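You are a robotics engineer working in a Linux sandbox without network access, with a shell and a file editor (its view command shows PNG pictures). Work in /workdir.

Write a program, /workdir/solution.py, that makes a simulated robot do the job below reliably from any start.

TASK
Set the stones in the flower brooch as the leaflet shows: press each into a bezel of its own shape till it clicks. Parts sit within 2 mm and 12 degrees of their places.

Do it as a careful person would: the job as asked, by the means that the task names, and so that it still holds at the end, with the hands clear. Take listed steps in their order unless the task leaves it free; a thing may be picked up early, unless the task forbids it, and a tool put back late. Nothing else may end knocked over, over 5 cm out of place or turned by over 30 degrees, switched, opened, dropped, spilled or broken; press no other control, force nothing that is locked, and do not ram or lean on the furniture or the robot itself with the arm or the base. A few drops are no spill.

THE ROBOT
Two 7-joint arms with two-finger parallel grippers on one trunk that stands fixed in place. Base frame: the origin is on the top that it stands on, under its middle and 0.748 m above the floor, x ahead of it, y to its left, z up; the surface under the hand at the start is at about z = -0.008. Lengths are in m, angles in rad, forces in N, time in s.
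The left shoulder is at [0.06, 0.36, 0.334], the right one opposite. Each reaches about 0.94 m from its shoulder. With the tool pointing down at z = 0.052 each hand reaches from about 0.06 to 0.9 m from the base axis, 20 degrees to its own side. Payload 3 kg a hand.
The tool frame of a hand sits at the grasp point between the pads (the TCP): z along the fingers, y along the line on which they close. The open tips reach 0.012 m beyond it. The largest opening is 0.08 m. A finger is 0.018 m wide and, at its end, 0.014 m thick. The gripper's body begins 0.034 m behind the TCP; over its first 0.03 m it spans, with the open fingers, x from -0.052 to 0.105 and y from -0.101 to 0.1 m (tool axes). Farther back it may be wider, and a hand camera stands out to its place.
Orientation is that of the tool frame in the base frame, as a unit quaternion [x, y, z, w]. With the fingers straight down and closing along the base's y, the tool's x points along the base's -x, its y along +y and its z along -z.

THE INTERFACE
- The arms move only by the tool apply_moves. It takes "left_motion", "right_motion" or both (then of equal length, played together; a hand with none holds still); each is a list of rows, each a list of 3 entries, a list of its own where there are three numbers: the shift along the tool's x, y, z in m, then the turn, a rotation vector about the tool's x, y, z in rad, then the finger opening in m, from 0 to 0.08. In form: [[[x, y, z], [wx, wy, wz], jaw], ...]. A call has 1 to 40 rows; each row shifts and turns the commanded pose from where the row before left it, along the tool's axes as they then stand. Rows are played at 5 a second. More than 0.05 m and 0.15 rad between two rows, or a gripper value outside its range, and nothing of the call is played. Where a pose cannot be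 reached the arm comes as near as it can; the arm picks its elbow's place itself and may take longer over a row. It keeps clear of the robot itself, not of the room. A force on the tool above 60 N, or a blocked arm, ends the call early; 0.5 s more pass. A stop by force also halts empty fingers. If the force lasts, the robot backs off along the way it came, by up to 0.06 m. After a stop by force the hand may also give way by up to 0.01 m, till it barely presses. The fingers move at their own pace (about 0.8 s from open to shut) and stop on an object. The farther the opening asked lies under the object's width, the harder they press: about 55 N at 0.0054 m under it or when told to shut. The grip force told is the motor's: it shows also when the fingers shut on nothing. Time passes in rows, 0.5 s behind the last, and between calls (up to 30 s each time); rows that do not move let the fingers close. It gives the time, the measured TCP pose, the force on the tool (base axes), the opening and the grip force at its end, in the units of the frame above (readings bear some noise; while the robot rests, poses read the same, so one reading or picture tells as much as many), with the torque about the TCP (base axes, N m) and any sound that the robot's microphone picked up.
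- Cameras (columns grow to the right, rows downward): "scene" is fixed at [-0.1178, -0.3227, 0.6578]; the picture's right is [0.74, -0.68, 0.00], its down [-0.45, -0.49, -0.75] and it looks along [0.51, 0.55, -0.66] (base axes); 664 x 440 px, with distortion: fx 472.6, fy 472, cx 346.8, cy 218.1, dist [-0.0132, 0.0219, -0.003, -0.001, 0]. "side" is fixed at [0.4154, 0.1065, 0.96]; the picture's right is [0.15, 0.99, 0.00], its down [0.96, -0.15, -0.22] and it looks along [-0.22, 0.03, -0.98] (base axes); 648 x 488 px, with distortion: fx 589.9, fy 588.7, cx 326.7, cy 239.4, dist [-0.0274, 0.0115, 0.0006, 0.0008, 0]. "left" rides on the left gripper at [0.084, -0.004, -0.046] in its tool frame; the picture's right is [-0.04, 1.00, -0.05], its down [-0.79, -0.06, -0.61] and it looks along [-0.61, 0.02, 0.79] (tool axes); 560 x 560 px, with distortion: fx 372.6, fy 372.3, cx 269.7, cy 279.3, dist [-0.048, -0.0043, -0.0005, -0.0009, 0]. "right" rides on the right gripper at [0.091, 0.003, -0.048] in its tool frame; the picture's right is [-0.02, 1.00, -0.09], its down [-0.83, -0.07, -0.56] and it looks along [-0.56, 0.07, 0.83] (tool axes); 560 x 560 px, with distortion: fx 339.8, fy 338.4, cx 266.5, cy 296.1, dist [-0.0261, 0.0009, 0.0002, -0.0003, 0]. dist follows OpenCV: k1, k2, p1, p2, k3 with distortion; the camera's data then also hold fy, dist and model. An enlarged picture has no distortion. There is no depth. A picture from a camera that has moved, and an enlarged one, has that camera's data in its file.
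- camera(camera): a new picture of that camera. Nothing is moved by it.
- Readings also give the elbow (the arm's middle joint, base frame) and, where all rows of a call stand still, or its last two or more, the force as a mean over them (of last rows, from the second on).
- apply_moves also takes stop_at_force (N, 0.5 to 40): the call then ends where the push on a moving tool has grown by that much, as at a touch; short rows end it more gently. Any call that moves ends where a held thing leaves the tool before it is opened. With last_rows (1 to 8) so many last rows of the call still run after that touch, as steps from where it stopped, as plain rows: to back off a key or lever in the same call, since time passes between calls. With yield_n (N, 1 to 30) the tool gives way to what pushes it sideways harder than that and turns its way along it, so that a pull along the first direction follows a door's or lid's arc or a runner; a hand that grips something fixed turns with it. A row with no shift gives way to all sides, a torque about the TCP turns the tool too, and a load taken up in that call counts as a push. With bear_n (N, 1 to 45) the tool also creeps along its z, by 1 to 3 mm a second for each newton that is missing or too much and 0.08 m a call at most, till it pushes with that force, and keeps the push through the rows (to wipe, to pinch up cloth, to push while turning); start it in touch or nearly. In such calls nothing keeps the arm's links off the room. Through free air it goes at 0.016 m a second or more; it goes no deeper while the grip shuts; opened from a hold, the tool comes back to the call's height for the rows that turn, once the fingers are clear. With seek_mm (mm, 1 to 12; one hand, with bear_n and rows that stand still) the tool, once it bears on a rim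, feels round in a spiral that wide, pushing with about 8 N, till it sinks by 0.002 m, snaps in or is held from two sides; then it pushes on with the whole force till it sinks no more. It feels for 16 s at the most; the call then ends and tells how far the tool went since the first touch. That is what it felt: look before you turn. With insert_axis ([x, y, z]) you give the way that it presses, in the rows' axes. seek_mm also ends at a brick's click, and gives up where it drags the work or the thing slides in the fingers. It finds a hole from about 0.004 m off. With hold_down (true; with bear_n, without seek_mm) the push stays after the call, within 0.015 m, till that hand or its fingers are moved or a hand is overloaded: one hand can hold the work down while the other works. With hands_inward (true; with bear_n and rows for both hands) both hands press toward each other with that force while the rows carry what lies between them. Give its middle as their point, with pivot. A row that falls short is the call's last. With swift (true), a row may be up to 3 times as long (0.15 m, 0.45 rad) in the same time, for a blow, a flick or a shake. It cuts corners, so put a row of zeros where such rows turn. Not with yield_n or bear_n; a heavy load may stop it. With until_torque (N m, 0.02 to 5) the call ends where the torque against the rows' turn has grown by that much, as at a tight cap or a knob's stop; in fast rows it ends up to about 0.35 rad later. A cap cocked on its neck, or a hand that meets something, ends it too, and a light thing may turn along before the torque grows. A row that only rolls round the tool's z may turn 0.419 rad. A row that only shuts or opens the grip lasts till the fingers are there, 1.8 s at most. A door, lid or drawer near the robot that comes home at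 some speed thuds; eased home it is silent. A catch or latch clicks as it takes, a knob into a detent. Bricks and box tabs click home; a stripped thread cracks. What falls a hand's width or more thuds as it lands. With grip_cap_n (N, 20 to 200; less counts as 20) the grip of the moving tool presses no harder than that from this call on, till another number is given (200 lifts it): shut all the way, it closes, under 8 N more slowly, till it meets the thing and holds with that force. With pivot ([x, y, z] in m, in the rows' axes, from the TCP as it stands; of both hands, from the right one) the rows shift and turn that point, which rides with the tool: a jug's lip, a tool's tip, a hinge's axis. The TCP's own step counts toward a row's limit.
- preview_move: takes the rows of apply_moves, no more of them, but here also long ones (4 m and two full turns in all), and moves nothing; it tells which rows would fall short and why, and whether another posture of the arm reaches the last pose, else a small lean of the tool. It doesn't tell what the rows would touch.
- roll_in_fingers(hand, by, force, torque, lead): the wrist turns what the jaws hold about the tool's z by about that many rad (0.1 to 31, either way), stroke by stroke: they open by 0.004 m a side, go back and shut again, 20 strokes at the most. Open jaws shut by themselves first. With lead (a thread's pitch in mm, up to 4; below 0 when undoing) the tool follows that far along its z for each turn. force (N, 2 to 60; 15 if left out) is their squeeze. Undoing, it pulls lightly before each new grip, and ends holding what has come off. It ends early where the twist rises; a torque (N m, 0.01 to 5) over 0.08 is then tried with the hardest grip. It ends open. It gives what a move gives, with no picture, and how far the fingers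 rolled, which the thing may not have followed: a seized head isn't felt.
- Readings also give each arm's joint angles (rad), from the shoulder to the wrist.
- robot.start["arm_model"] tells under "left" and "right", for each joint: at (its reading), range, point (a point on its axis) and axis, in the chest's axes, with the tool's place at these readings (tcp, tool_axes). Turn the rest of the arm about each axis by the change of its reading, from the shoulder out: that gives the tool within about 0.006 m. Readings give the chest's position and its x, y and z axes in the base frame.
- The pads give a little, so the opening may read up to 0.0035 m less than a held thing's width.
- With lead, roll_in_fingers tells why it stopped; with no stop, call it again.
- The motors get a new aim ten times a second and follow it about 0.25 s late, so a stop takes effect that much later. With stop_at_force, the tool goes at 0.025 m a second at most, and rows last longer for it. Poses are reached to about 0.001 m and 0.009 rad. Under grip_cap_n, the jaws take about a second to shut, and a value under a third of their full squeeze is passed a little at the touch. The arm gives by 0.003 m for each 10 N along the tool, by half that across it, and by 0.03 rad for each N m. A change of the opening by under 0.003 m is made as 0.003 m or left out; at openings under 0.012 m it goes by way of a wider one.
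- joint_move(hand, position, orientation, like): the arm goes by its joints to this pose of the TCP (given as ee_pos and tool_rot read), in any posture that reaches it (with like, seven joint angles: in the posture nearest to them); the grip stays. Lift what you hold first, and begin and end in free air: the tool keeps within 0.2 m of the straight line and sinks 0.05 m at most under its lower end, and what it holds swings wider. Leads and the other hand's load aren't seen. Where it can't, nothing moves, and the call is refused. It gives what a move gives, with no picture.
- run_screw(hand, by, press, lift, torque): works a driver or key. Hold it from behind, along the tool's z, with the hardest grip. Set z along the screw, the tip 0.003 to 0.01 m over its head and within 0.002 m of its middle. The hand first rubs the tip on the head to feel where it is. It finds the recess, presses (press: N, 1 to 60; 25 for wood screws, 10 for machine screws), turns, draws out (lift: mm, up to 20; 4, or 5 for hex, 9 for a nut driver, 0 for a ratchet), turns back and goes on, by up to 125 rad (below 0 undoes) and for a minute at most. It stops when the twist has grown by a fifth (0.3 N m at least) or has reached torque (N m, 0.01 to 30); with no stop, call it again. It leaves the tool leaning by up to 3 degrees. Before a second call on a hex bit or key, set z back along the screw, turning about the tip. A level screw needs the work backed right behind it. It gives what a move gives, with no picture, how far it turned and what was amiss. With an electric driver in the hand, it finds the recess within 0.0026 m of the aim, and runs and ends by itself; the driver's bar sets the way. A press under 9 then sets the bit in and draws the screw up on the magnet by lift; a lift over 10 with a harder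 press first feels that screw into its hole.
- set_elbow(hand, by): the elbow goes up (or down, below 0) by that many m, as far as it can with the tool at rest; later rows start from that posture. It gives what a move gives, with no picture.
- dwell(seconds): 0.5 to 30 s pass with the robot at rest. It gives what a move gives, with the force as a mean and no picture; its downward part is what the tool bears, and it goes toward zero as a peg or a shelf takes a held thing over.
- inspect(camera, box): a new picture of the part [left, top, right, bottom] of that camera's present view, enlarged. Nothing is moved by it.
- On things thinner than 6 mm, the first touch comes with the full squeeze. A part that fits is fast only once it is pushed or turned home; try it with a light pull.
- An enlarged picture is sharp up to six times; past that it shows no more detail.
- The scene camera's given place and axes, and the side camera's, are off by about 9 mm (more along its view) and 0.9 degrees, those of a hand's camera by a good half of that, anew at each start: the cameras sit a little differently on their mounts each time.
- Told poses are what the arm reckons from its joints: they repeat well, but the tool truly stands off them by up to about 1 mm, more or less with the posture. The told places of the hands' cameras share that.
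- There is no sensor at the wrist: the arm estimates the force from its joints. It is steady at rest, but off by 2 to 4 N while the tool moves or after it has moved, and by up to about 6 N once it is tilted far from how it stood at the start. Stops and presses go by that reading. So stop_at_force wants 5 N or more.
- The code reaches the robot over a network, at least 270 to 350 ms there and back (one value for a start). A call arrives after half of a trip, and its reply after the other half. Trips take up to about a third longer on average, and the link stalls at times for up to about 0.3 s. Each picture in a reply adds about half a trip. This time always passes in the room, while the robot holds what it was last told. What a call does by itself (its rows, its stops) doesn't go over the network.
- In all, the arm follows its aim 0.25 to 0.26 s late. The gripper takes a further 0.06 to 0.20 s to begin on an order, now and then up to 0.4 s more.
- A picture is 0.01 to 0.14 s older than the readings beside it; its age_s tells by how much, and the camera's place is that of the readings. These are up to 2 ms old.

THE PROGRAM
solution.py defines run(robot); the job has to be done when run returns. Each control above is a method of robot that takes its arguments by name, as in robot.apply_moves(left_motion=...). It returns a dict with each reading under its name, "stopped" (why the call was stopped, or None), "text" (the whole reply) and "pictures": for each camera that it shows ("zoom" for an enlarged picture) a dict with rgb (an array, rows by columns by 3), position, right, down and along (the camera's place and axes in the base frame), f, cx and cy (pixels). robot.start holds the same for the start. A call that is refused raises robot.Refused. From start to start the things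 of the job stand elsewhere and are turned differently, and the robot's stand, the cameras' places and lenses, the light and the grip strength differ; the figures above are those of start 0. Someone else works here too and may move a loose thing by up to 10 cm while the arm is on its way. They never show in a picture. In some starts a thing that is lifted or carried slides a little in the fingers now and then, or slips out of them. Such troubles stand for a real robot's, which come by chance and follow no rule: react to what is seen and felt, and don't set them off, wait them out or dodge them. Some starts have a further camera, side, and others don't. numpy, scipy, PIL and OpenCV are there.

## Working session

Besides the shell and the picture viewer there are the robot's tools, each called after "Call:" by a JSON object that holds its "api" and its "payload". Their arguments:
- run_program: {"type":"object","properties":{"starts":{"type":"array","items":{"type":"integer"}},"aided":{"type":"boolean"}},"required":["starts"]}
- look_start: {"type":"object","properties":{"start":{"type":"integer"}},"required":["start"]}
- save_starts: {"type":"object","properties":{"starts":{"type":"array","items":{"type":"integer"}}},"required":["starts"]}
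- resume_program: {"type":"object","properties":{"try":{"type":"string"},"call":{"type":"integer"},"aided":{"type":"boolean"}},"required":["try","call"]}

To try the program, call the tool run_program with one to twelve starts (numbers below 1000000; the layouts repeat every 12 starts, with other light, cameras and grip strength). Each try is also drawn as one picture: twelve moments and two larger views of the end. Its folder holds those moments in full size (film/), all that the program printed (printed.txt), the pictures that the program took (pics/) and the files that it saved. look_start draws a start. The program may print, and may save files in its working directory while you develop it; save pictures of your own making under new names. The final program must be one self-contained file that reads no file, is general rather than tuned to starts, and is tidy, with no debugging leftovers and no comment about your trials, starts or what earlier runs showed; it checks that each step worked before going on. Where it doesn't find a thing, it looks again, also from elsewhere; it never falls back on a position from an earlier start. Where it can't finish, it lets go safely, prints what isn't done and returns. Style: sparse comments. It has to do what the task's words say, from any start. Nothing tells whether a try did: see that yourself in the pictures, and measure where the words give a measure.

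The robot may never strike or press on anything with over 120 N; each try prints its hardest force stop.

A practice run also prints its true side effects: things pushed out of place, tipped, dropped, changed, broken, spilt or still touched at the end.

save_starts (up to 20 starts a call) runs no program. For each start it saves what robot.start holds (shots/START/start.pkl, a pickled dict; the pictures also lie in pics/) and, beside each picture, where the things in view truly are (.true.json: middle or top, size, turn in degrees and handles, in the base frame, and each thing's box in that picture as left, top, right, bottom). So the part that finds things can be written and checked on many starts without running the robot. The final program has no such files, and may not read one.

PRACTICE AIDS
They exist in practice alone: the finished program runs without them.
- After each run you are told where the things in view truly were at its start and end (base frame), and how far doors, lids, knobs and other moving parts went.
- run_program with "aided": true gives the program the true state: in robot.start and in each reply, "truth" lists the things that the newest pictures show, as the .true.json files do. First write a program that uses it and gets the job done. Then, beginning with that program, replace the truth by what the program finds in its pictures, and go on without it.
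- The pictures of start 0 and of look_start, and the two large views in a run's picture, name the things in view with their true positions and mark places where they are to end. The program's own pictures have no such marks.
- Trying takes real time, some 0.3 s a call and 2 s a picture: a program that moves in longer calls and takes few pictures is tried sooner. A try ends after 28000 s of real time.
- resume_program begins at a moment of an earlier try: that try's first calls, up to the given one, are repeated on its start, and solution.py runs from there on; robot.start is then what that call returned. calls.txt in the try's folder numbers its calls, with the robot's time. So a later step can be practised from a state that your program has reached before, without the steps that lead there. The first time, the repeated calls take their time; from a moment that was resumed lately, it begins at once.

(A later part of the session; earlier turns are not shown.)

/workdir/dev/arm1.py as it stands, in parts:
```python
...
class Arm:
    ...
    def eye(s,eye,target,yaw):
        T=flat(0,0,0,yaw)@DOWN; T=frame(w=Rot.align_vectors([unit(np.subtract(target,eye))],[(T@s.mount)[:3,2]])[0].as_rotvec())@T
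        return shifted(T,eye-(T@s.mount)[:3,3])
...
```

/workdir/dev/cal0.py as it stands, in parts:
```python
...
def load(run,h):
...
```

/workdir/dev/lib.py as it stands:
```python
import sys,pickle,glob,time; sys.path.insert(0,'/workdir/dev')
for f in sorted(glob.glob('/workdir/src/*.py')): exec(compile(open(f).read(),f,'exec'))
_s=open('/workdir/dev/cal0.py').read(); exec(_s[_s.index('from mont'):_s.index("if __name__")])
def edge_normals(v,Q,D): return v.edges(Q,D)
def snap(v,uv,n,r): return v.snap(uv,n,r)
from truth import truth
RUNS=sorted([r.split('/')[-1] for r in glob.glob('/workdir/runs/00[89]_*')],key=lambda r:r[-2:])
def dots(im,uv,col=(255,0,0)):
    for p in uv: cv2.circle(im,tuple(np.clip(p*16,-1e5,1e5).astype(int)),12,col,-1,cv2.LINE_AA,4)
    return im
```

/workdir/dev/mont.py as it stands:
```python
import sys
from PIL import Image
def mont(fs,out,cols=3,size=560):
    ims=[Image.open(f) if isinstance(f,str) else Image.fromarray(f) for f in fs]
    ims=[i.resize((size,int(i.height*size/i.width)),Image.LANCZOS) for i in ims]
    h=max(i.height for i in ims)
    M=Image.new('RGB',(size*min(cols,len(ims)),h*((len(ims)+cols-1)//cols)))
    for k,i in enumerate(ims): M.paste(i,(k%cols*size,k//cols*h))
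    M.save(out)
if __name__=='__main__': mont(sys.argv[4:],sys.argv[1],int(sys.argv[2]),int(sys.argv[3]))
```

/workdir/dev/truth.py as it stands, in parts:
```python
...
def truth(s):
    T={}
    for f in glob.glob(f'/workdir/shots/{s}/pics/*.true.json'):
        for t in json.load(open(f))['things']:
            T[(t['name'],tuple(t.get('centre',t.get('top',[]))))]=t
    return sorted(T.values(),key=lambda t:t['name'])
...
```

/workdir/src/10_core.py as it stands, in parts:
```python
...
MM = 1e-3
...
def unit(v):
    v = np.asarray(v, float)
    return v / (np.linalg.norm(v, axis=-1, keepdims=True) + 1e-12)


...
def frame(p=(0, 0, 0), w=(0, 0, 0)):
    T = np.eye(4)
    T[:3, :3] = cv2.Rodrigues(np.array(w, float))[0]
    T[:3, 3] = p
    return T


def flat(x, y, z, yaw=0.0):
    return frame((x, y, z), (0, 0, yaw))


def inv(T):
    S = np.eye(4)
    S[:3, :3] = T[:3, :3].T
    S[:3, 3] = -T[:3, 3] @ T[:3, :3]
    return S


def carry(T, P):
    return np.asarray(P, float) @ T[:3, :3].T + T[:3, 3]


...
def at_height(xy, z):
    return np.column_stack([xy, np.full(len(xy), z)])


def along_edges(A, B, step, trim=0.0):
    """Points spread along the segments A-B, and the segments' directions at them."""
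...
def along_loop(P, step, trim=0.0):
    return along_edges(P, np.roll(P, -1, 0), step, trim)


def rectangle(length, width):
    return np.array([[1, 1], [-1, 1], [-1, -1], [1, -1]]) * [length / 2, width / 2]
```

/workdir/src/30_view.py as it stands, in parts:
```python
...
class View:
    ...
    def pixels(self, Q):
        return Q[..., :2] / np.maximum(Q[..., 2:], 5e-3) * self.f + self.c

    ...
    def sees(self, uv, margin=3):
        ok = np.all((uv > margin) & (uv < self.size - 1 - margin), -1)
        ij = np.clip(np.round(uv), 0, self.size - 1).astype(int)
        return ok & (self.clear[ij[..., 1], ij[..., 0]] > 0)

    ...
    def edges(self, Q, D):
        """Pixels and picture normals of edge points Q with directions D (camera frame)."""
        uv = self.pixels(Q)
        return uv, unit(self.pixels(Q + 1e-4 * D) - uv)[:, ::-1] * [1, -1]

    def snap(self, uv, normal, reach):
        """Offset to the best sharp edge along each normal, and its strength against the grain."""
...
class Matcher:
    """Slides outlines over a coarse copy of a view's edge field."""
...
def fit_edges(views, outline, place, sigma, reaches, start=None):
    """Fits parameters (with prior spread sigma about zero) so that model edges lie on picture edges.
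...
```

```bash
cd /workdir && cat dev/cal0.py dev/truth.py; ls runs/009_start24; cat shots/0/pics/*scene.true.json | head -60
```

```text
import sys,pickle; sys.path.insert(0,'/workdir/dev')
exec(open('/workdir/src/10_core.py').read())
from mont import mont
np.set_printoptions(precision=3,suppress=True,linewidth=150)
def camT(p):
    T=np.eye(4); M=np.stack([p['right'],p['down'],p['along']],1); u,_,v=np.linalg.svd(M); T[:3,:3]=u@v; T[:3,3]=p['position']; return T
def toolT(o,h): 
    T=np.eye(4); T[:3,:3]=Rot.from_quat(o[h+'_tool_rot']).as_matrix(); T[:3,3]=o[h+'_ee_pos']; return T
def load(run,h):
    L=pickle.load(open(f'/workdir/runs/{run}/log.pkl','rb'))
    Ms=[inv(toolT(l[4],h))@camT(l[2]) for l in L if l[1]==h]
    M=frame(np.mean([m[:3,3] for m in Ms],0),Rot.from_matrix([m[:3,:3] for m in Ms]).mean().as_rotvec())
    V=[]
    for l in L:
        p=dict(l[2])
        if 'dist' in p:
            K=np.array([[p['f'],0,p['cx']],[0,p['fy'],p['cy']],[0,0,1]]); p['rgb']=cv2.undistort(p['rgb'],K,p['dist'])
        v=View(p,camT(p)@inv(M),M); v.tag=l[0]; v.o=l[4]; V.append(v)
    return V,M
def gfit(views,model,x,reaches,scale,prior=None,verbose=True,minstr=5):
    # model(x,v,k)->(A,B) segments in camera coords, fixed topology
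    for reach in reaches:
        obs=[]
        for k,v in enumerate(views):
            A,B,*sel=model(x,v,k,None)
            n=np.clip((np.linalg.norm(v.pixels(A)-v.pixels(B),axis=1)/5).astype(int),1,60)
            i=np.repeat(np.arange(len(A)),n); t=(0.05+0.9*np.concatenate([(np.arange(m)+.5)/m for m in n]))[:,None]
            uv,nr=edge_normals(v,A[i]+(B-A)[i]*t,unit(B-A)[i]); d,s=snap(v,uv,nr,reach)
            ok=v.sees(uv)&(s>minstr); obs.append((i[ok],t[ok],(uv+nr*d[:,None])[ok],nr[ok],sel))
        def res(x,split=False):
            out=[]
            for k,(v,(i,t,q,nr,sel)) in enumerate(zip(views,obs)):
                A,B,*_=model(x,v,k,sel[0] if sel else None); out.append(((v.pixels(A[i]+(B-A)[i]*t)-q)*nr).sum(1))
            return out if split else np.concatenate(out+([prior(x)] if prior else []))
        x=least_squares(res,x,x_scale=scale,loss='cauchy',f_scale=max(0.6,reach/6),max_nfev=30).x
    if verbose: print('med px',np.array([np.median(abs(r)) if len(r) else -1 for r in res(x,True)]))
    return x
def draw(v,A,B,col=(255,0,0),im=None):
    im=v.rgb.copy() if im is None else im
    for a,b in zip(v.pixels(A),v.pixels(B)): cv2.line(im,tuple((a*16).astype(int)),tuple((b*16).astype(int)),col,1,cv2.LINE_AA,4)
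    return im
if __name__=='__main__':
    V,M=load('004_start0','right'); print(M)
    v=V[1]; m=(v.rgb[...,0].astype(int)-v.rgb[...,2]>65).astype(np.uint8)
    for v in V[1:8:2]:
        m=(v.rgb[...,1].astype(int)-v.rgb[...,2]>45).astype(np.uint8)
        c=max(cv2.findContours(m,0,1)[0],key=cv2.contourArea)[:,0]
        print(cv2.minAreaRect((v.on_plane(c,0.017)[:,:2]*1000).astype(np.float32)))
    def model(x,v,k,sel):
        P=carry(inv(v.tool@M@frame(x[:3],x[3:6]))@flat(*x[6:10]),at_height(rectangle(*x[10:12]),0))
        if len(x)>12: P=P+x[12+3*k:15+3*k]@v.cam[:3,:3]
        return P,np.roll(P,-1,0)
    x=np.r_[np.zeros(6),0.278,0.115,0.017,np.radians(-86),0.166,0.1]
    sc=[1e-3]*3+[1e-2]*3+[1e-3]*3+[1e-2]+[1e-3]*2
    x=gfit(V[0:8:2],model,x,[15,8,4],sc,lambda x:x[:6]/sc[:6]*.1); print(x*1e3)
    vs=V[:8]+V[8:44:2]+[V[44]]
    x=gfit(vs,model,x,[15,8,4,3],sc); print(x*1e3)
    y=gfit(vs,model,np.r_[x,np.zeros(3*len(vs))],[4,3],sc+[1e-3]*3*len(vs),lambda x:x[12:]*1e3*.5); print(y[:12]*1e3); print(y[12:].reshape(-1,3).T*1e3)
    np.save('/workdir/tmp/cal0.npy',y[:12])
import json,glob
def truth(s):
    T={}
    for f in glob.glob(f'/workdir/shots/{s}/pics/*.true.json'):
        for t in json.load(open(f))['things']:
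            T[(t['name'],tuple(t.get('centre',t.get('top',[]))))]=t
    return sorted(T.values(),key=lambda t:t['name'])
if __name__=='__main__':
    import pickle
    for s in range(1,20):
        st=pickle.load(open(f'/workdir/shots/{s}/start.pkl','rb'))
        print('==',s,st['left_ee_pos'],st['right_ee_pos'],len(st['pictures']),st['pictures']['scene']['position'])
        o={}
        for t in truth(s):
            if 'size' not in t:
                if s==1: print(t)
                continue
            if 'stone' in t['name'] or 'brooch' in t['name'] or (t['name']=='leaflet' and t['centre'][1]>-0.1):
                o.setdefault((t['name'].split()[-2 if 'stone' in t['name'] else -1],tuple(int(x*1000) for x in t['size'])),[]).append('(%d,%d,%d;%d%s)'%(t['centre'][0]*1000,t['centre'][1]*1000,t['foot_top_z'][0]*1000,t['yaw'],' T%d'%t['tilt'] if t['tilt'] else ''))
        if s<14:
          for k,v in o.items(): print(' ',k[0],*k[1],*v)
        else: print([(k,v) for k,v in o.items() if k[0] in('frame','pearl')])
calls.txt
film
film.png
log.pkl
pics
printed.txt
solution.py
truth.pkl
{"time_s": 0.0, "things": [{"name": "blue petal stone", "centre": [0.447, 0.024, -0.003], "size": [0.023, 0.015, 0.011], "yaw": -119.0, "tilt": 0, "foot_top_z": [-0.008, 0.003], "box": [432, 249, 440, 260]}, {"name": "blue petal stone", "centre": [0.103, 0.241, -0.003], "size": [0.023, 0.015, 0.011], "yaw": -159.0, "tilt": 0, "foot_top_z": [-0.008, 0.003], "box": [223, 275, 232, 286]}, {"name": "blue petal stone", "centre": [0.351, -0.029, 0.009], "size": [0.023, 0.015, 0.011], "yaw": -164.0, "tilt": 0, "foot_top_z": [0.004, 0.015], "box": [422, 285, 432, 297]}, {"name": "blue petal stone", "centre": [0.418, 0.073, -0.003], "size": [0.023, 0.015, 0.011], "yaw": -164.0, "tilt": 0, "foot_top_z":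 [-0.008, 0.003], "box": [406, 242, 414, 252]}, {"name": "blue petal stone", "centre": [0.349, 0.188, 0.009], "size": [0.023, 0.015, 0.011], "yaw": 92.0, "tilt": 0, "foot_top_z": [0.004, 0.015], "box": [340, 226, 349, 234]}, {"name": "green leaf stone", "centre": [0.356, 0.083, 0.009], "size": [0.026, 0.013, 0.011], "yaw": -124.0, "tilt": 0, "foot_top_z": [0.004, 0.015], "box": [380, 250, 387, 262]}, {"name": "green leaf stone", "centre": [0.365, 0.276, 0.009], "size": [0.026, 0.013, 0.011], "yaw": -146.0, "tilt": 0, "foot_top_z": [0.004, 0.015], "box": [319, 200, 326, 211]}, {"name": "pink bud stone", "centre": [0.218, 0.045, 0.009], "size": [0.013, 0.013, 0.011], "yaw": 146.0, "tilt": 0, "foot_top_z": [0.004, 0.015], "box": [340, 302, 348, 311]}, {"name": "pink bud stone", "centre": [0.107, -0.045, -0.003], "size": [0.013, 0.013, 0.011], "yaw": -47.0, "tilt": 0, "foot_top_z": [-0.008, 0.002], "box": [325, 380, 334, 391]}, {"name": "brooch pearl", "centre": [0.215, 0.204, 0.011], "size": [0.016, 0.016, 0.014], "yaw": -60.0, "tilt": 0, "foot_top_z": [0.004, 0.018], "box": [282, 252, 291, 262]}, {"name": "leaflet", "centre": [0.579, 0.139, 0.127], "size": [0.429, 0.197, 0.271], "yaw": -87.0, "tilt": 0, "foot_top_z": [-0.008, 0.263], "box": [337, 47, 562, 273]}, {"name": "pink tiara crystal", "centre": [0.389, -0.178, 0.008], "size": [0.013, 0.013, 0.009], "yaw": -46.0, "tilt": 0, "foot_top_z": [0.003, 0.012], "box": [506, 328, 514, 336]}, {"name": "green tiara crystal", "centre": [0.393, -0.226, 0.008], "size": [0.013, 0.013, 0.009], "yaw": -66.0, "tilt": 0, "foot_top_z": [0.003, 0.012], "box": [532, 345, 542, 353]}, {"name": "brooch frame", "centre": [0.278, 0.115, 0.018], "size": [0.131, 0.076, 0.01], "yaw": -86.0, "tilt": 0, "foot_top_z": [0.013, 0.023], "box": [313, 241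, 375, 287]}, {"name": "round tiara pearl", "centre": [0.303, -0.189, 0.009], "size": [0.013, 0.013, 0.012], "yaw": -86.0, "tilt": 0, "foot_top_z": [0.003, 0.015], "box": [481, 362, 490, 372]}, {"name": "round tiara pearl", "centre": [0.349, -0.23, 0.009], "size": [0.013, 0.013, 0.012], "yaw": -86.0, "tilt": 0, "foot_top_z": [0.003, 0.015], "box": [520, 362, 527, 368]}]}
```

View /workdir/start0/pics/000_scene.png

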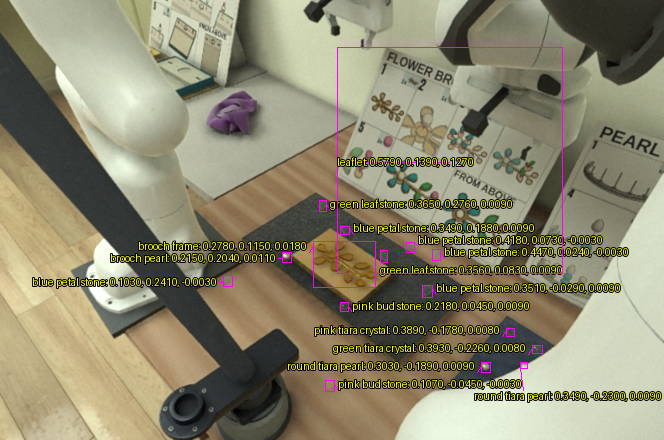

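```bash
cd /workdir && cat > dev/f1.py <<'E'
exec(open('/workdir/dev/lib.py').read())
ims=[]
for r in RUNS[:3]:
    for h in ('left',):
        V,M=load(r,h)
        L=pickle.load(open(f'/workdir/runs/{r}/log.pkl','rb'))
        V=[v for v,l in zip(V,L) if l[1]==h]
        ims+=[v.rgb for v in V if v.tag=='fing'][:2]
mont(ims,'tmp/a.png',3,500)
E
python dev/f1.py
```

```text
(no output)
```

View /workdir/tmp/a.png

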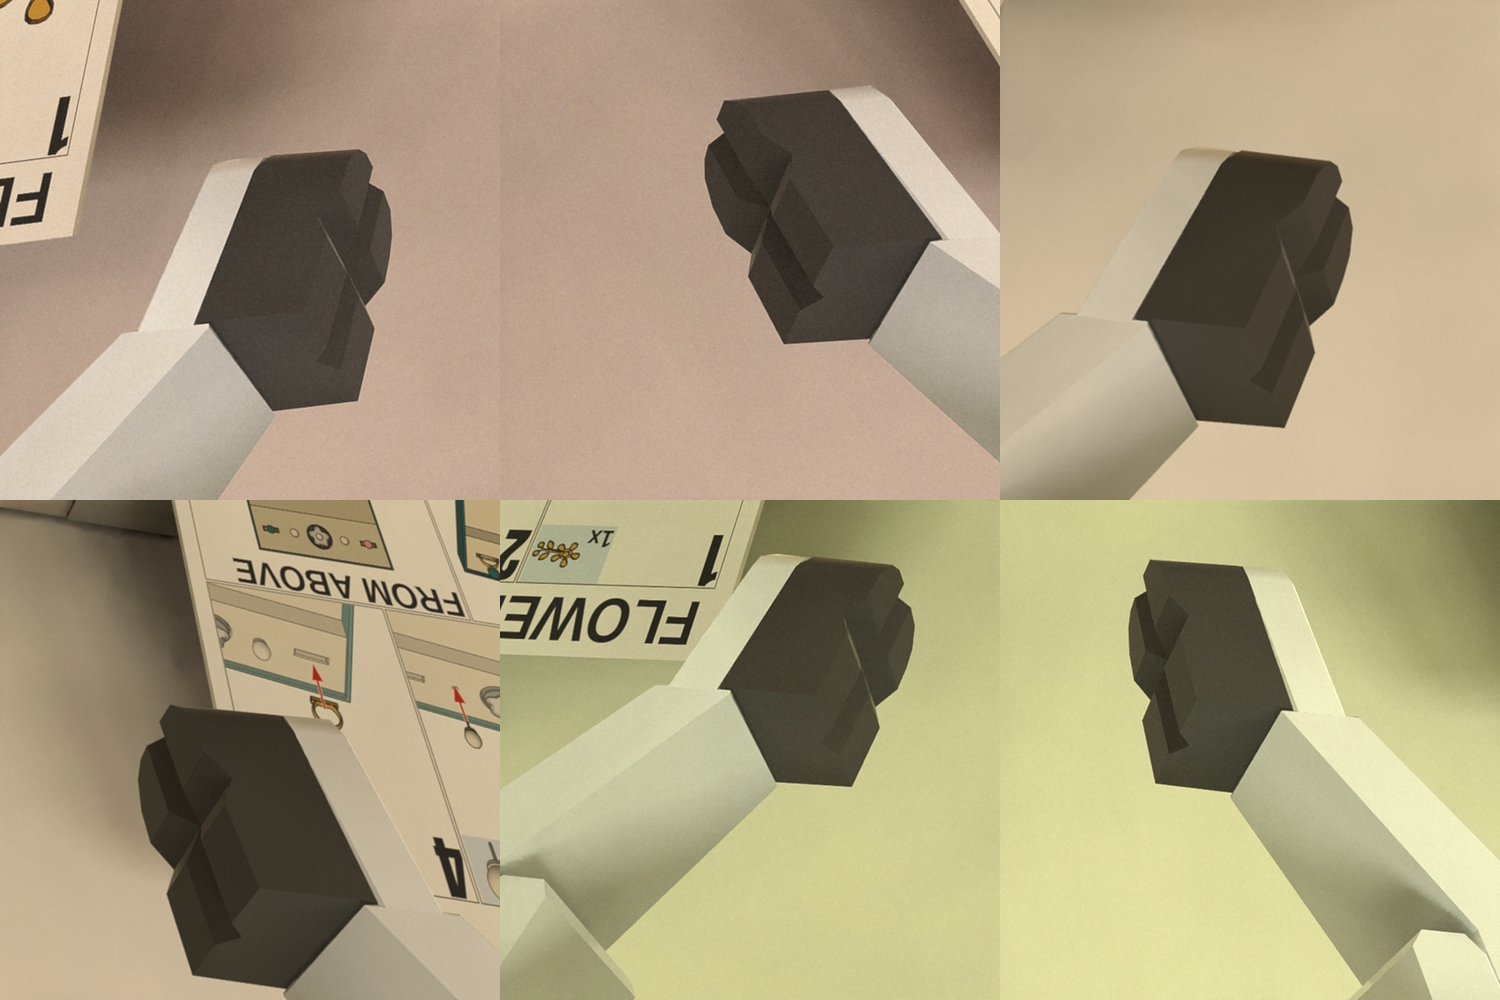

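```bash
cd /workdir && cat >> dev/lib.py <<'E'
def loadh(r,h):
    V,M=load(r,h); L=pickle.load(open(f'/workdir/runs/{r}/log.pkl','rb'))
    return [v for v,l in zip(V,L) if l[1]==h],M
def rtruth(r): return pickle.load(open(f'/workdir/runs/{r}/truth.pkl','rb'))
E
cat > dev/f2.py <<'E'
exec(open('/workdir/dev/lib.py').read())
print(cv2.__version__,hasattr(cv2,'SIFT_create'))
ims=[]
for r in RUNS:
    T=rtruth(r)
    print(r,[(t['name'][:9],t['centre'],t['size'],t['yaw'],t['foot_top_z']) for t in T if 'frame' in t['name']][:1],[(t['name'].split()[0][:2],round(t['foot_top_z'][0]*1e3)) for t in T if 'tiara' in t['name']], set(t['name'] for t in T if not any(k in t['name'] for k in('tiara','stone','brooch','leaflet'))))
    V,M=loadh(r,'right'); ims+=[v.rgb for v in V if v.tag=='over']
mont(ims,'tmp/a.png',4,420)
E
python dev/f2.py
```

```text
4.12.0 True
009_start24 [('brooch fr', [0.278, 0.115, 0.018], [0.131, 0.076, 0.01], -86.0, [0.013, 0.023])] [('pi', 3), ('gr', 3), ('ro', 3), ('ro', 3), ('ro', 3)] {'black project board'}
008_start25 [('brooch fr', [0.265, 0.09, 0.023], [0.119, 0.069, 0.009], -96.0, [0.019, 0.028])] [('pi', 10), ('gr', 10), ('ro', 10), ('ro', 10)] {'black project board'}
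009_start26 [('brooch fr', [0.295, 0.118, 0.02], [0.124, 0.072, 0.009], -87.0, [0.016, 0.025])] [('pi', 6), ('gr', 6), ('ro', 6), ('gr', 6), ('ro', 6), ('ro', 6)] {'black project board'}
008_start27 [('brooch fr', [0.29, 0.078, 0.024], [0.131, 0.076, 0.01], -95.0, [0.019, 0.029])] [('pi', 8), ('gr', 8), ('ro', 8), ('ro', 8), ('ro', 8)] {'black project board'}
009_start28 [('brooch fr', [0.315, 0.124, 0.019], [0.132, 0.077, 0.01], -98.0, [0.014, 0.024])] [('pi', 3), ('gr', 3), ('ro', 3), ('ro', 3), ('ro', 3)] {'black project board'}
008_start29 [('brooch fr', [0.347, 0.292, 0.025], [0.122, 0.071, 0.009], -103.0, [0.02, 0.029])] [('pi', 12), ('gr', 12), ('ro', 12), ('ro', 12), ('la', 12), ('ro', 12), ('gr', 12)] {'black project board'}
009_start30 [('brooch fr', [0.319, 0.265, 0.018], [0.125, 0.072, 0.009], -92.0, [0.013, 0.023])] [('pi', 4), ('gr', 4), ('ro', 4), ('ro', 4), ('ro', 4)] {'black project board'}
009_start31 [('brooch fr', [0.277, 0.07, 0.022], [0.12, 0.069, 0.009], -90.0, [0.017, 0.026])] [('pi', 9), ('ro', 9), ('gr', 9), ('ro', 9), ('ro', 9), ('ti', 9)] {'black project board'}
009_start32 [('brooch fr', [0.24, 0.119, 0.025], [0.124, 0.072, 0.009], -93.0, [0.02, 0.03])] [('pi', 11), ('gr', 11), ('ro', 11), ('ro', 11), ('gr', 11)] {'black project board'}
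009_start33 [('brooch fr', [0.319, 0.105, 0.023], [0.133, 0.077, 0.01], -98.0, [0.018, 0.028])] [('pi', 7), ('gr', 7), ('ro', 7), ('ro', 7), ('ro', 7)] {'black project board'}
009_start34 [('brooch fr', [0.338, 0.306, 0.018], [0.122, 0.071, 0.009], -104.0, [0.014, 0.023])] [('pi', 5), ('gr', 5), ('ro', 5), ('ro', 5), ('la', 5), ('ro', 5), ('gr', 5)] {'black project board'}
008_start35 [('brooch fr', [0.244, 0.078, 0.024], [0.137, 0.079, 0.01], -77.0, [0.019, 0.029])] [('pi', 7), ('gr', 7), ('ro', 7), ('ro', 7), ('ro', 7)] {'black project board'}
```

View /workdir/tmp/a.png

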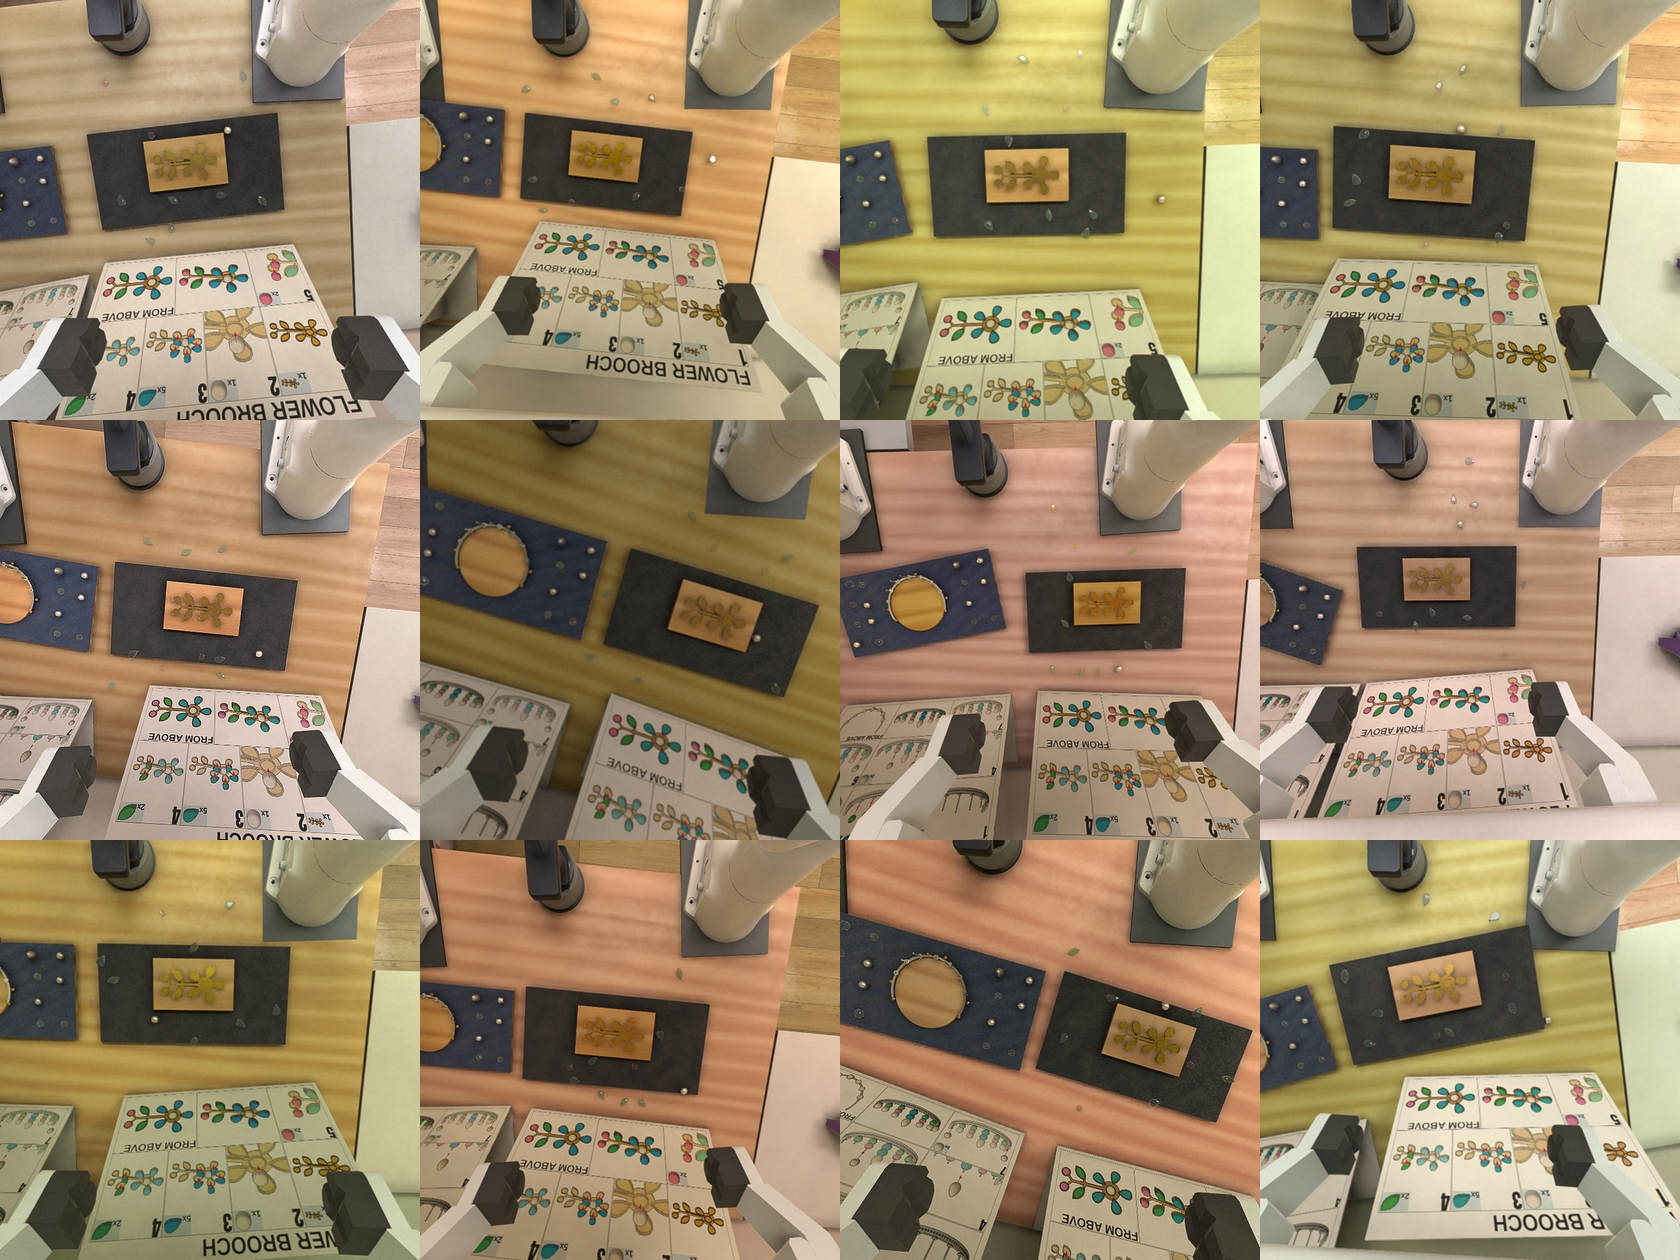

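```bash
cd /workdir && cat > dev/f3.py <<'E'
exec(open('/workdir/dev/lib.py').read())
E=np.array([
 [(8.7,9.42,-5.3),(8.7,10.0,8.5)],
 [(-8.2,0.3,-5.6),(-8.7,7.8,-5.7)],
 [(8.5,8.13,-5.9),(-8.5,8.22,-5.83)],
 [(7.2,1,11.1),(7.2,9.5,11.1)],
 [(-8.2,0,-5.3),(-8.2,0,0)],
 [(8.7,1,-5.6),(8.7,8,-5.6)],
 ])*MM
def fedges(E,jaw):
    F=E+(0,jaw/2,0); F=np.vstack([F,F*(1,-1,1)]); return F[:,0],F[:,1]
def calib(V,M,h,E):
    jaw=0.08
    sides=[-1,1]*(len(V)//2)
    pts={v:along_edges((E[:,0]+(0,.04,0))*(1,s,1),(E[:,1]+(0,.04,0))*(1,s,1),.0005) for v,s in zip(V,sides)}
    tg=[]
    for v in V:
        P,D=pts[v]; T=inv(M); uv,n=v.edges(carry(T,P),D@T[:3,:3].T)
        best=max((Matcher(v,4,140).best(uv.mean(0)+(uv-uv.mean(0))*k,n)+(k,) for k in (.9,.95,1,1.05,1.1)),key=lambda b:b[0])
        tg.append(uv.mean(0)+best[1])
    sg=np.r_[[.005]*3,[.009]*3]
    x=least_squares(lambda x:np.r_[np.concatenate([v.pixels(carry(inv(M@frame(x[:3],x[3:])),pts[v][0])).mean(0)-t for v,t in zip(V,tg)])/3,x/sg],np.zeros(6),x_scale=sg).x
    x,sh=fit_edges(V,lambda T,v:pts[v],lambda x,v:inv(M@frame(x[:3],x[3:])),sg,[10,6,4,3,2],x)
    return x,sh,pts,best
if __name__=='__main__':
  ims=[]; X={}
  for r in RUNS:
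    for h in ('left','right'):
        V,M=loadh(r,h); F=[v for v in V if v.tag=='fing']
        x,sh,pts,b=calib(F[:2],M,h,E); x2,sh2,_,b2=calib(F[2:],M,h,E); X[r,h]=x
        print(r[-2:],h[0],(x*1e3).round(1),round(sh,2),round(b[0],2),((x2-x)*1e3).round(1),round(sh2,2),round(b2[0],2))
        for v in F[:1]: ims.append(dots(v.rgb.copy(),v.pixels(carry(inv(M@frame(x[:3],x[3:])),pts[v][0]))))
  mont(ims[:6],'tmp/a.png',3,500); pickle.dump(X,open('tmp/x0.pkl','wb'))
E
time python dev/f3.py
```

```text
24 l [-3.5  3.4  0.6  5.7 -4.5 -5.7] 0.61 4.49 [-0.3 -0.1  0.1 -1.9  2.1 -0.9] 0.6 3.86
24 r [ 1.8  0.1  5.3  0.7  5.5 -4. ] 0.55 4.41 [-0.1  0.5 -0.2  6.   0.9 -0.3] 0.6 4.22
25 l [ 0.7 -1.9  0.6 12.1  3.8  6.7] 0.62 5.41 [-0.9 -0.6  0.4 -6.7  6.4 -2.2] 0.51 4.94
25 r [-0.2 -0.4 -4.4 -4.  -0.5 14.1] 0.58 5.42 [-0.   1.3 -0.6 13.6  0.3  0.4] 0.58 4.71
26 l [  0.1   1.6  -8.2  -0.8 -11.2  -3. ] 0.55 5.29 [-0.2 -0.8  0.4 -8.2  1.3 -0.4] 0.63 3.97
26 r [-0.7 -1.   5.4 11.   5.6  3.7] 0.46 2.49 [-0.   0.8 -0.7 10.4  0.6 -1.2] 0.53 2.58
27 l [-0.5  1.5  4.7  6.6  2.8 -5.3] 0.62 4.07 [-0.5 -0.6  0.2 -6.5  4.2 -1.5] 0.55 3.76
27 r [-3.4  3.1 -7.9 -3.8 -6.2 -5.3] 0.63 4.83 [-0.1  2.  -0.9 18.8  0.8 -0.4] 0.53 4.36
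28 l [-0.2  0.5 -3.5  4.  -0.7 -4.3] 0.6 4.97 [-0.4  0.1 -0.   0.8  3.3 -0.9] 0.55 4.69
28 r [ 0.7 -0.1  1.5  0.1 -3.2  0. ] 0.56 5.14 [ 0.   1.1 -0.6 11.7  0.5  0.8] 0.49 5.13
29 l [-1.5 -3.   1.   8.4  0.8  0.3] 0.65 5.31 [-0.1 -0.2  0.1 -2.2  0.7  0.4] 0.6 5.18
29 r [ 2.   1.3 -0.1  3.1  0.5 10.9] 0.55 4.44 [-0.1  0.7 -0.4  7.9  0.9 -0.1] 0.57 4.72
30 l [-3.3 -0.4 -2.6  2.  -5.2 -5.1] 0.62 5.47 [-0.6  0.1  0.   0.5  4.1 -1.6] 0.55 5.58
30 r [-5.4 -6.   3.2 -5.7 -3.  -1.2] 0.55 4.5 [ 0.   0.3 -0.4  4.8  1.3 -0.4] 0.61 4.02
31 l [-2.6  3.3 -7.1  7.  -4.8 -2.5] 0.53 5.35 [-0.1  0.2 -0.1  1.5  1.   0.3] 0.54 4.15
31 r [  3.3  -0.6 -10.7   1.7   6.    8.4] 0.55 4.44 [-0.2  0.5 -0.2  5.4  1.5 -0.9] 0.55 3.57
32 l [ 0.7  0.3 -1.4  4.3 -2.7  3.2] 0.64 5.59 [-0.4 -0.5  0.1 -4.4  2.7 -0.9] 0.61 4.8
32 r [ 4.3 -7.   0.1  1.5  7.9  1.6] 0.59 4.4 [-0.1  0.6 -0.3  6.9  0.9 -0.3] 0.6 4.19
33 l [-0.8 -3.5 -3.3  7.3  3.4 -4.6] 0.58 5.49 [-0.3  0.  -0.  -0.1  2.3 -0.8] 0.58 5.17
33 r [-2.9 -3.5 -5.9 -2.  -2.8  4.1] 0.58 5.6 [-0.2  0.7 -0.4  7.6  1.4  0. ] 0.61 5.8
34 l [-2.8  2.1 -2.5  9.3 -7.7 -0.9] 0.58 5.1 [-0.7  0.3 -0.1  2.8  4.5 -2.8] 0.53 5.1
34 r [ 2.1 -2.  10.2  9.6 16.5 11.4] 0.47 2.03 [  2.4   1.4   1.    1.9 -13.9  18.5] 0.17 1.87
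35 l [-6.2 -2.8 -3.7  1.4  0.5 -2.6] 0.6 5.53 [-0.2  0.3 -0.1  3.4  1.4 -0.6] 0.54 4.67
35 r [-1.6  5.2 -4.9  8.2 -1.6 -8.5] 0.54 4.94 [ 0.1 -0.1  0.  -0.6 -0.4 -0.1] 0.5 4.46
real	0m9.997s
user	0m17.429s
sys	0m0.619s
```

View /workdir/tmp/a.png

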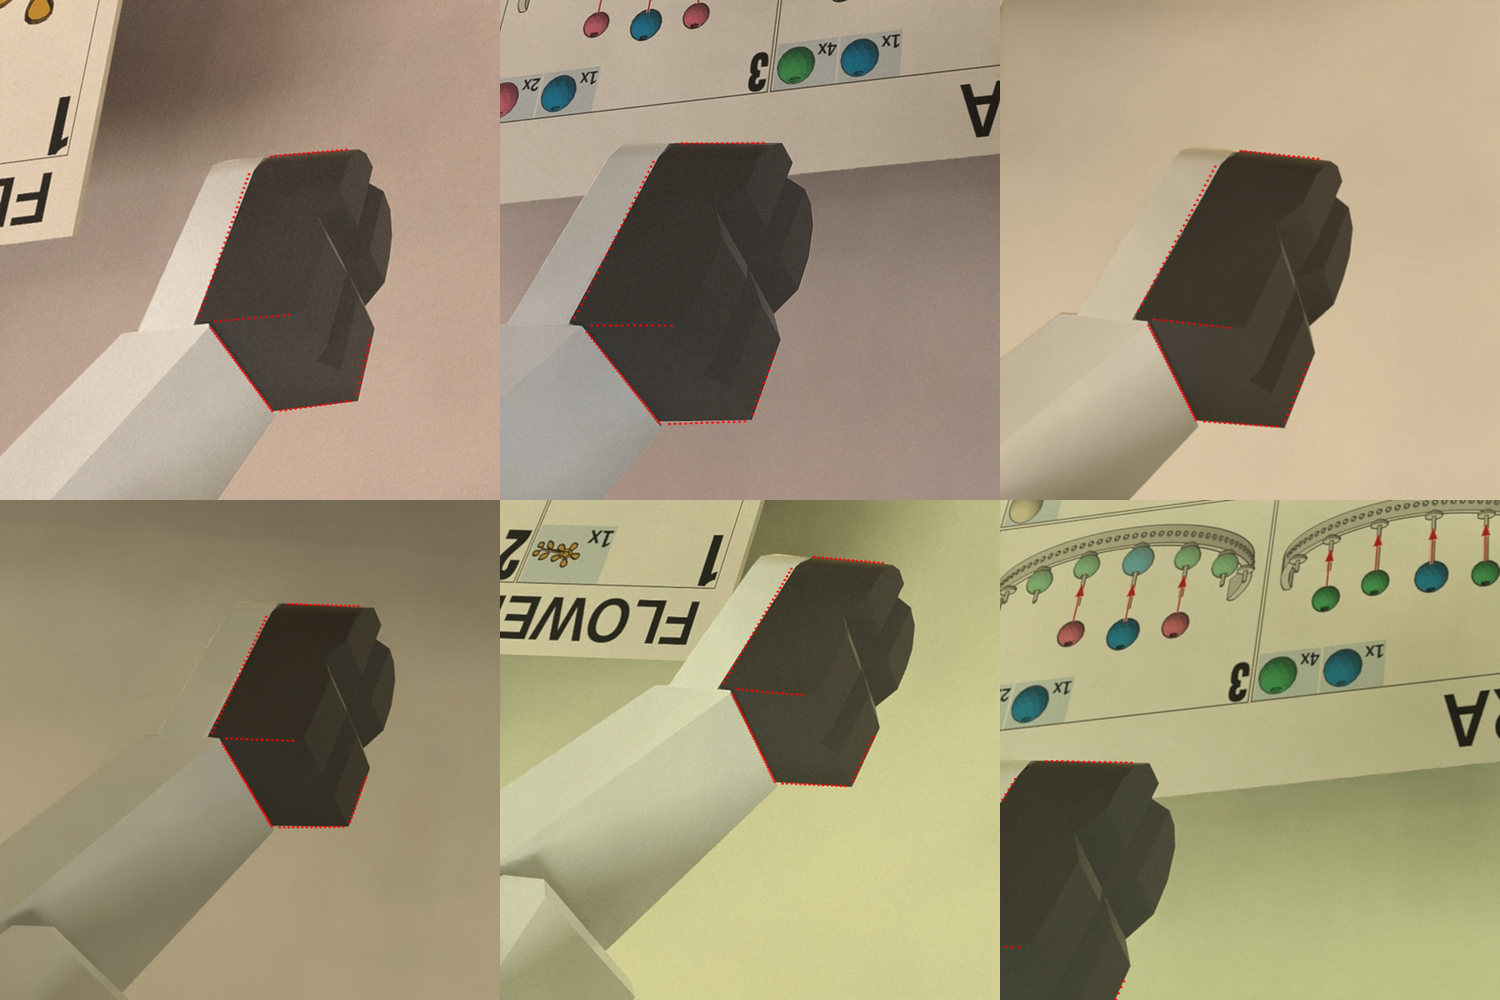

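```bash
cd /workdir && cat > dev/f4.py <<'E'
__name__='x'; exec(open('/workdir/dev/f3.py').read())
X0=pickle.load(open('tmp/x0.pkl','rb')); E0=E.copy()
BP,BD=along_loop(at_height(rectangle(.16,.1),0),.004,.03)
tt=np.linspace(.03,.97,20)[None,:,None]
def fpts(E,s,dy):
    F=(E+(0,.04+dy,0))*(1,s,1); return (F[:,:1]+(F[:,1:]-F[:,:1])*tt).reshape(-1,3),np.repeat(unit(F[:,1]-F[:,0]),20,0)
prob=[]
for r in RUNS:
    t=[t for t in rtruth(r) if 'frame' in t['name']][0]; s=t['size'][0]/.126
    x=[*t['centre'][:2],t['foot_top_z'][1]-.0045,np.radians(t['yaw']),s]; sg=[.01,.01,.01,.1,.1]; mu=list(x); items=[]
    for h in('left','right'):
        V,M=loadh(r,h); im=len(x); x+=list(X0[r,h]); mu+=[0]*6; sg+=[.005]*3+[.007]*3
        for v,sd in zip([v for v in V if v.tag=='fing'][:2 if r[-2:]=='34' else 4],(-1,1,-1,1)):
            items.append(('f',v,M,im,len(x),sd)); x+=[0]; mu+=[0]; sg+=[1e-4]
        for v in V:
            if v.tag in('block','over2'): items.append(('b',v,M,im,len(x),0)); x+=[0]*6; mu+=[0]*6; sg+=[4e-4]*3+[7e-4]*3
    prob.append([r,np.array(x),np.array(mu),np.array(sg),items])
def geo(it,x,E):
    k,v,M,im,j,sd=it; m=M@frame(x[im:im+3],x[im+3:im+6])
    if k=='f': P,D=fpts(E,sd,x[j]); T=inv(m)
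    else: P,D=BP*x[4],BD; T=inv(v.tool@frame(x[j:j+3],x[j+3:j+6])@m)@flat(*x[:4])
    return carry(T,P),D@T[:3,:3].T
for reach in (14,8,5,3,3,2):
    H=np.eye(E.size); g=((E-E0)/.001).ravel(); keep=[]; med=[]
    for p in prob:
        r,x,mu,sg,items=p; obs=[]
        for it in items:
            v=it[1]; uv,n=v.edges(*geo(it,x,E)); o,st=v.snap(uv,n,reach if it[0]=='b' else min(reach,5)); ok=v.sees(uv)&(st>2); obs.append((ok,(uv+n*o[:,None])[ok],n[ok]))
        def res(x,E): return np.concatenate([((it[1].pixels(geo(it,x,E)[0][ok])-q)*n).sum(1) for it,(ok,q,n) in zip(items,obs)])
        r0=res(x,E); J=np.column_stack([(res(x+d,E)-r0)*1e3 for d in np.diag(sg)*1e-3]); K=np.column_stack([(res(x,E+d.reshape(E.shape))-r0)*1e3 for d in np.eye(E.size)*1e-6])
        mv=np.zeros(len(x))
        for _ in range(6):
            w=.25/(max(.4,reach/4)**2+(r0+J@mv)**2); A=np.linalg.inv(J.T*w@J+np.eye(len(x))); b=J.T@(w*r0)+(x-mu)/sg; mv=-A@b
        C=J.T*w@K; H+=K.T*w@K-C.T@A@C; g+=K.T@(w*r0)-C.T@A@b; keep.append((A,b,C)); med.append(np.percentile(abs(r0),80))
    dE=-np.linalg.solve(H,g)*(reach<10); E=E+dE.reshape(E.shape)*.001
    for p,(A,b,C) in zip(prob,keep): p[1]=p[1]-A@(b+C@dE)*p[3]
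    print(reach,np.round(med,2))
print((E*1e3).round(2).reshape(-1,6))
OUT={}
for r,x,mu,sg,items in prob:
    print(r[-2:],((x-mu)[:3]*1e3).round(1),x[4].round(3),'dy',np.array([x[it[4]]*1e3 for it in items if it[0]=='f']).round(2),'kin',np.array([np.linalg.norm(x[it[4]:it[4]+3])*1e3 for it in items if it[0]=='b']).round(1))
    ims=sorted(set(it[3] for it in items)); OUT[r]=dict(B=flat(*x[:4]),s=x[4],left=x[ims[0]:ims[0]+6],right=x[ims[1]:ims[1]+6])
pickle.dump(OUT,open('tmp/cal.pkl','wb'))
A=np.array([o[h] for o in OUT.values() for h in('left','right')]); print(A.mean(0)*1e3,A.std(0)*1e3)
E
time python dev/f4.py
```

```text
14 [2.14 2.8  5.52 3.24 2.9  2.81 3.65 3.4  3.02 2.85 4.87 2.68]
8 [1.21 1.12 0.99 1.09 1.21 1.22 1.45 0.99 1.27 1.13 1.26 1.06]
5 [0.46 0.34 0.37 0.36 0.35 0.36 0.43 0.26 0.3  0.41 0.34 0.33]
3 [0.35 0.29 0.3  0.32 0.31 0.32 0.35 0.24 0.27 0.32 0.26 0.31]
3 [0.3  0.26 0.25 0.29 0.28 0.29 0.31 0.22 0.24 0.27 0.22 0.29]
2 [0.29 0.26 0.25 0.29 0.27 0.29 0.31 0.21 0.24 0.27 0.21 0.28]
[[ 8.37  9.81 -5.29  8.85  9.49  8.49]
 [-8.69  0.29 -5.41 -8.86  7.8  -5.52]
 [ 8.5   8.16 -5.83 -8.5   7.97 -6.03]
 [ 6.67  1.06 11.35  7.51  9.46 10.89]
 [-8.64  0.06 -5.29 -8.49 -0.07  0.01]
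 [ 8.85  1.   -5.41  8.86  8.   -5.47]]
24 [-0.1  0.2  0. ] 1.037 dy [ 0.01 -0.01  0.01 -0.01 -0.04 -0.01 -0.03 -0.03] kin [0.4 0.4 0.2 0.3 0.6 0.3 0.3]
25 [-0.5  0.4  0. ] 0.942 dy [ 0.03  0.01  0.03  0.   -0.    0.01  0.01  0.01] kin [0.3 0.2 0.5 0.2 0.2 0.3 0.4]
26 [-0.4  1.1 -0.8] 0.988 dy [-0.01  0.03 -0.01  0.    0.   -0.01  0.01 -0.  ] kin [0.3 0.5 0.4 0.2 0.5 0.3 0.1]
27 [ 0.   1.3 -0.9] 1.043 dy [-0.01  0.03 -0.01  0.01  0.   -0.01  0.01 -0.  ] kin [0.5 0.2 0.6 0.2 0.5 0.2 0.2]
28 [-0.2  1.3 -0.7] 1.048 dy [-0.01  0.   -0.01 -0.   -0.04 -0.04 -0.01 -0.06] kin [0.4 0.3 0.1 0.2 0.5 0.5 0.5]
29 [ 0.3  0.5 -0.2] 0.97 dy [ 0.   -0.01 -0.01 -0.02  0.02  0.05  0.04  0.04] kin [0.4 0.2 0.4 0.4 0.1 0.3]
30 [-0.1  1.6 -0.7] 0.992 dy [-0.01 -0.02 -0.03 -0.02 -0.05 -0.   -0.02 -0.01] kin [0.4 0.5 0.1 0.3 0.5 0.6]
31 [ 0.   0.8 -0.1] 0.953 dy [ 0.    0.01  0.   -0.02 -0.03  0.01 -0.01  0.01] kin [0.4 0.1 0.1 0.3 0.3 0.3 0.4]
32 [-0.1  1.4 -0.4] 0.981 dy [-0.02 -0.01 -0.02 -0.02 -0.02 -0.01 -0.   -0.02] kin [0.5 0.3 0.1 0.2 0.2 0.3 0.2]
33 [-0.2  1.6 -0.5] 1.057 dy [ 0.04  0.03  0.04  0.01 -0.01  0.02  0.01  0.03] kin [0.5 0.4 0.1 0.3 0.3 0.4 0.4]
34 [0.9 1.5 0.1] 0.971 dy [0.03 0.02 0.02 0.02] kin [0.4 0.6 0.3 0.4 0.4]
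35 [-0.2  0.4 -0.6] 1.086 dy [-0.   -0.01 -0.   -0.02  0.03  0.03  0.03  0.02] kin [0.2 0.2 0.3 0.2 0.6 0.2 0.4]
[-1.065 -0.83  -1.032 -1.618  1.398 -0.735] [2.762 2.915 5.034 4.105 5.706 5.96 ]
real	0m10.606s
user	0m16.071s
sys	0m1.270s
```

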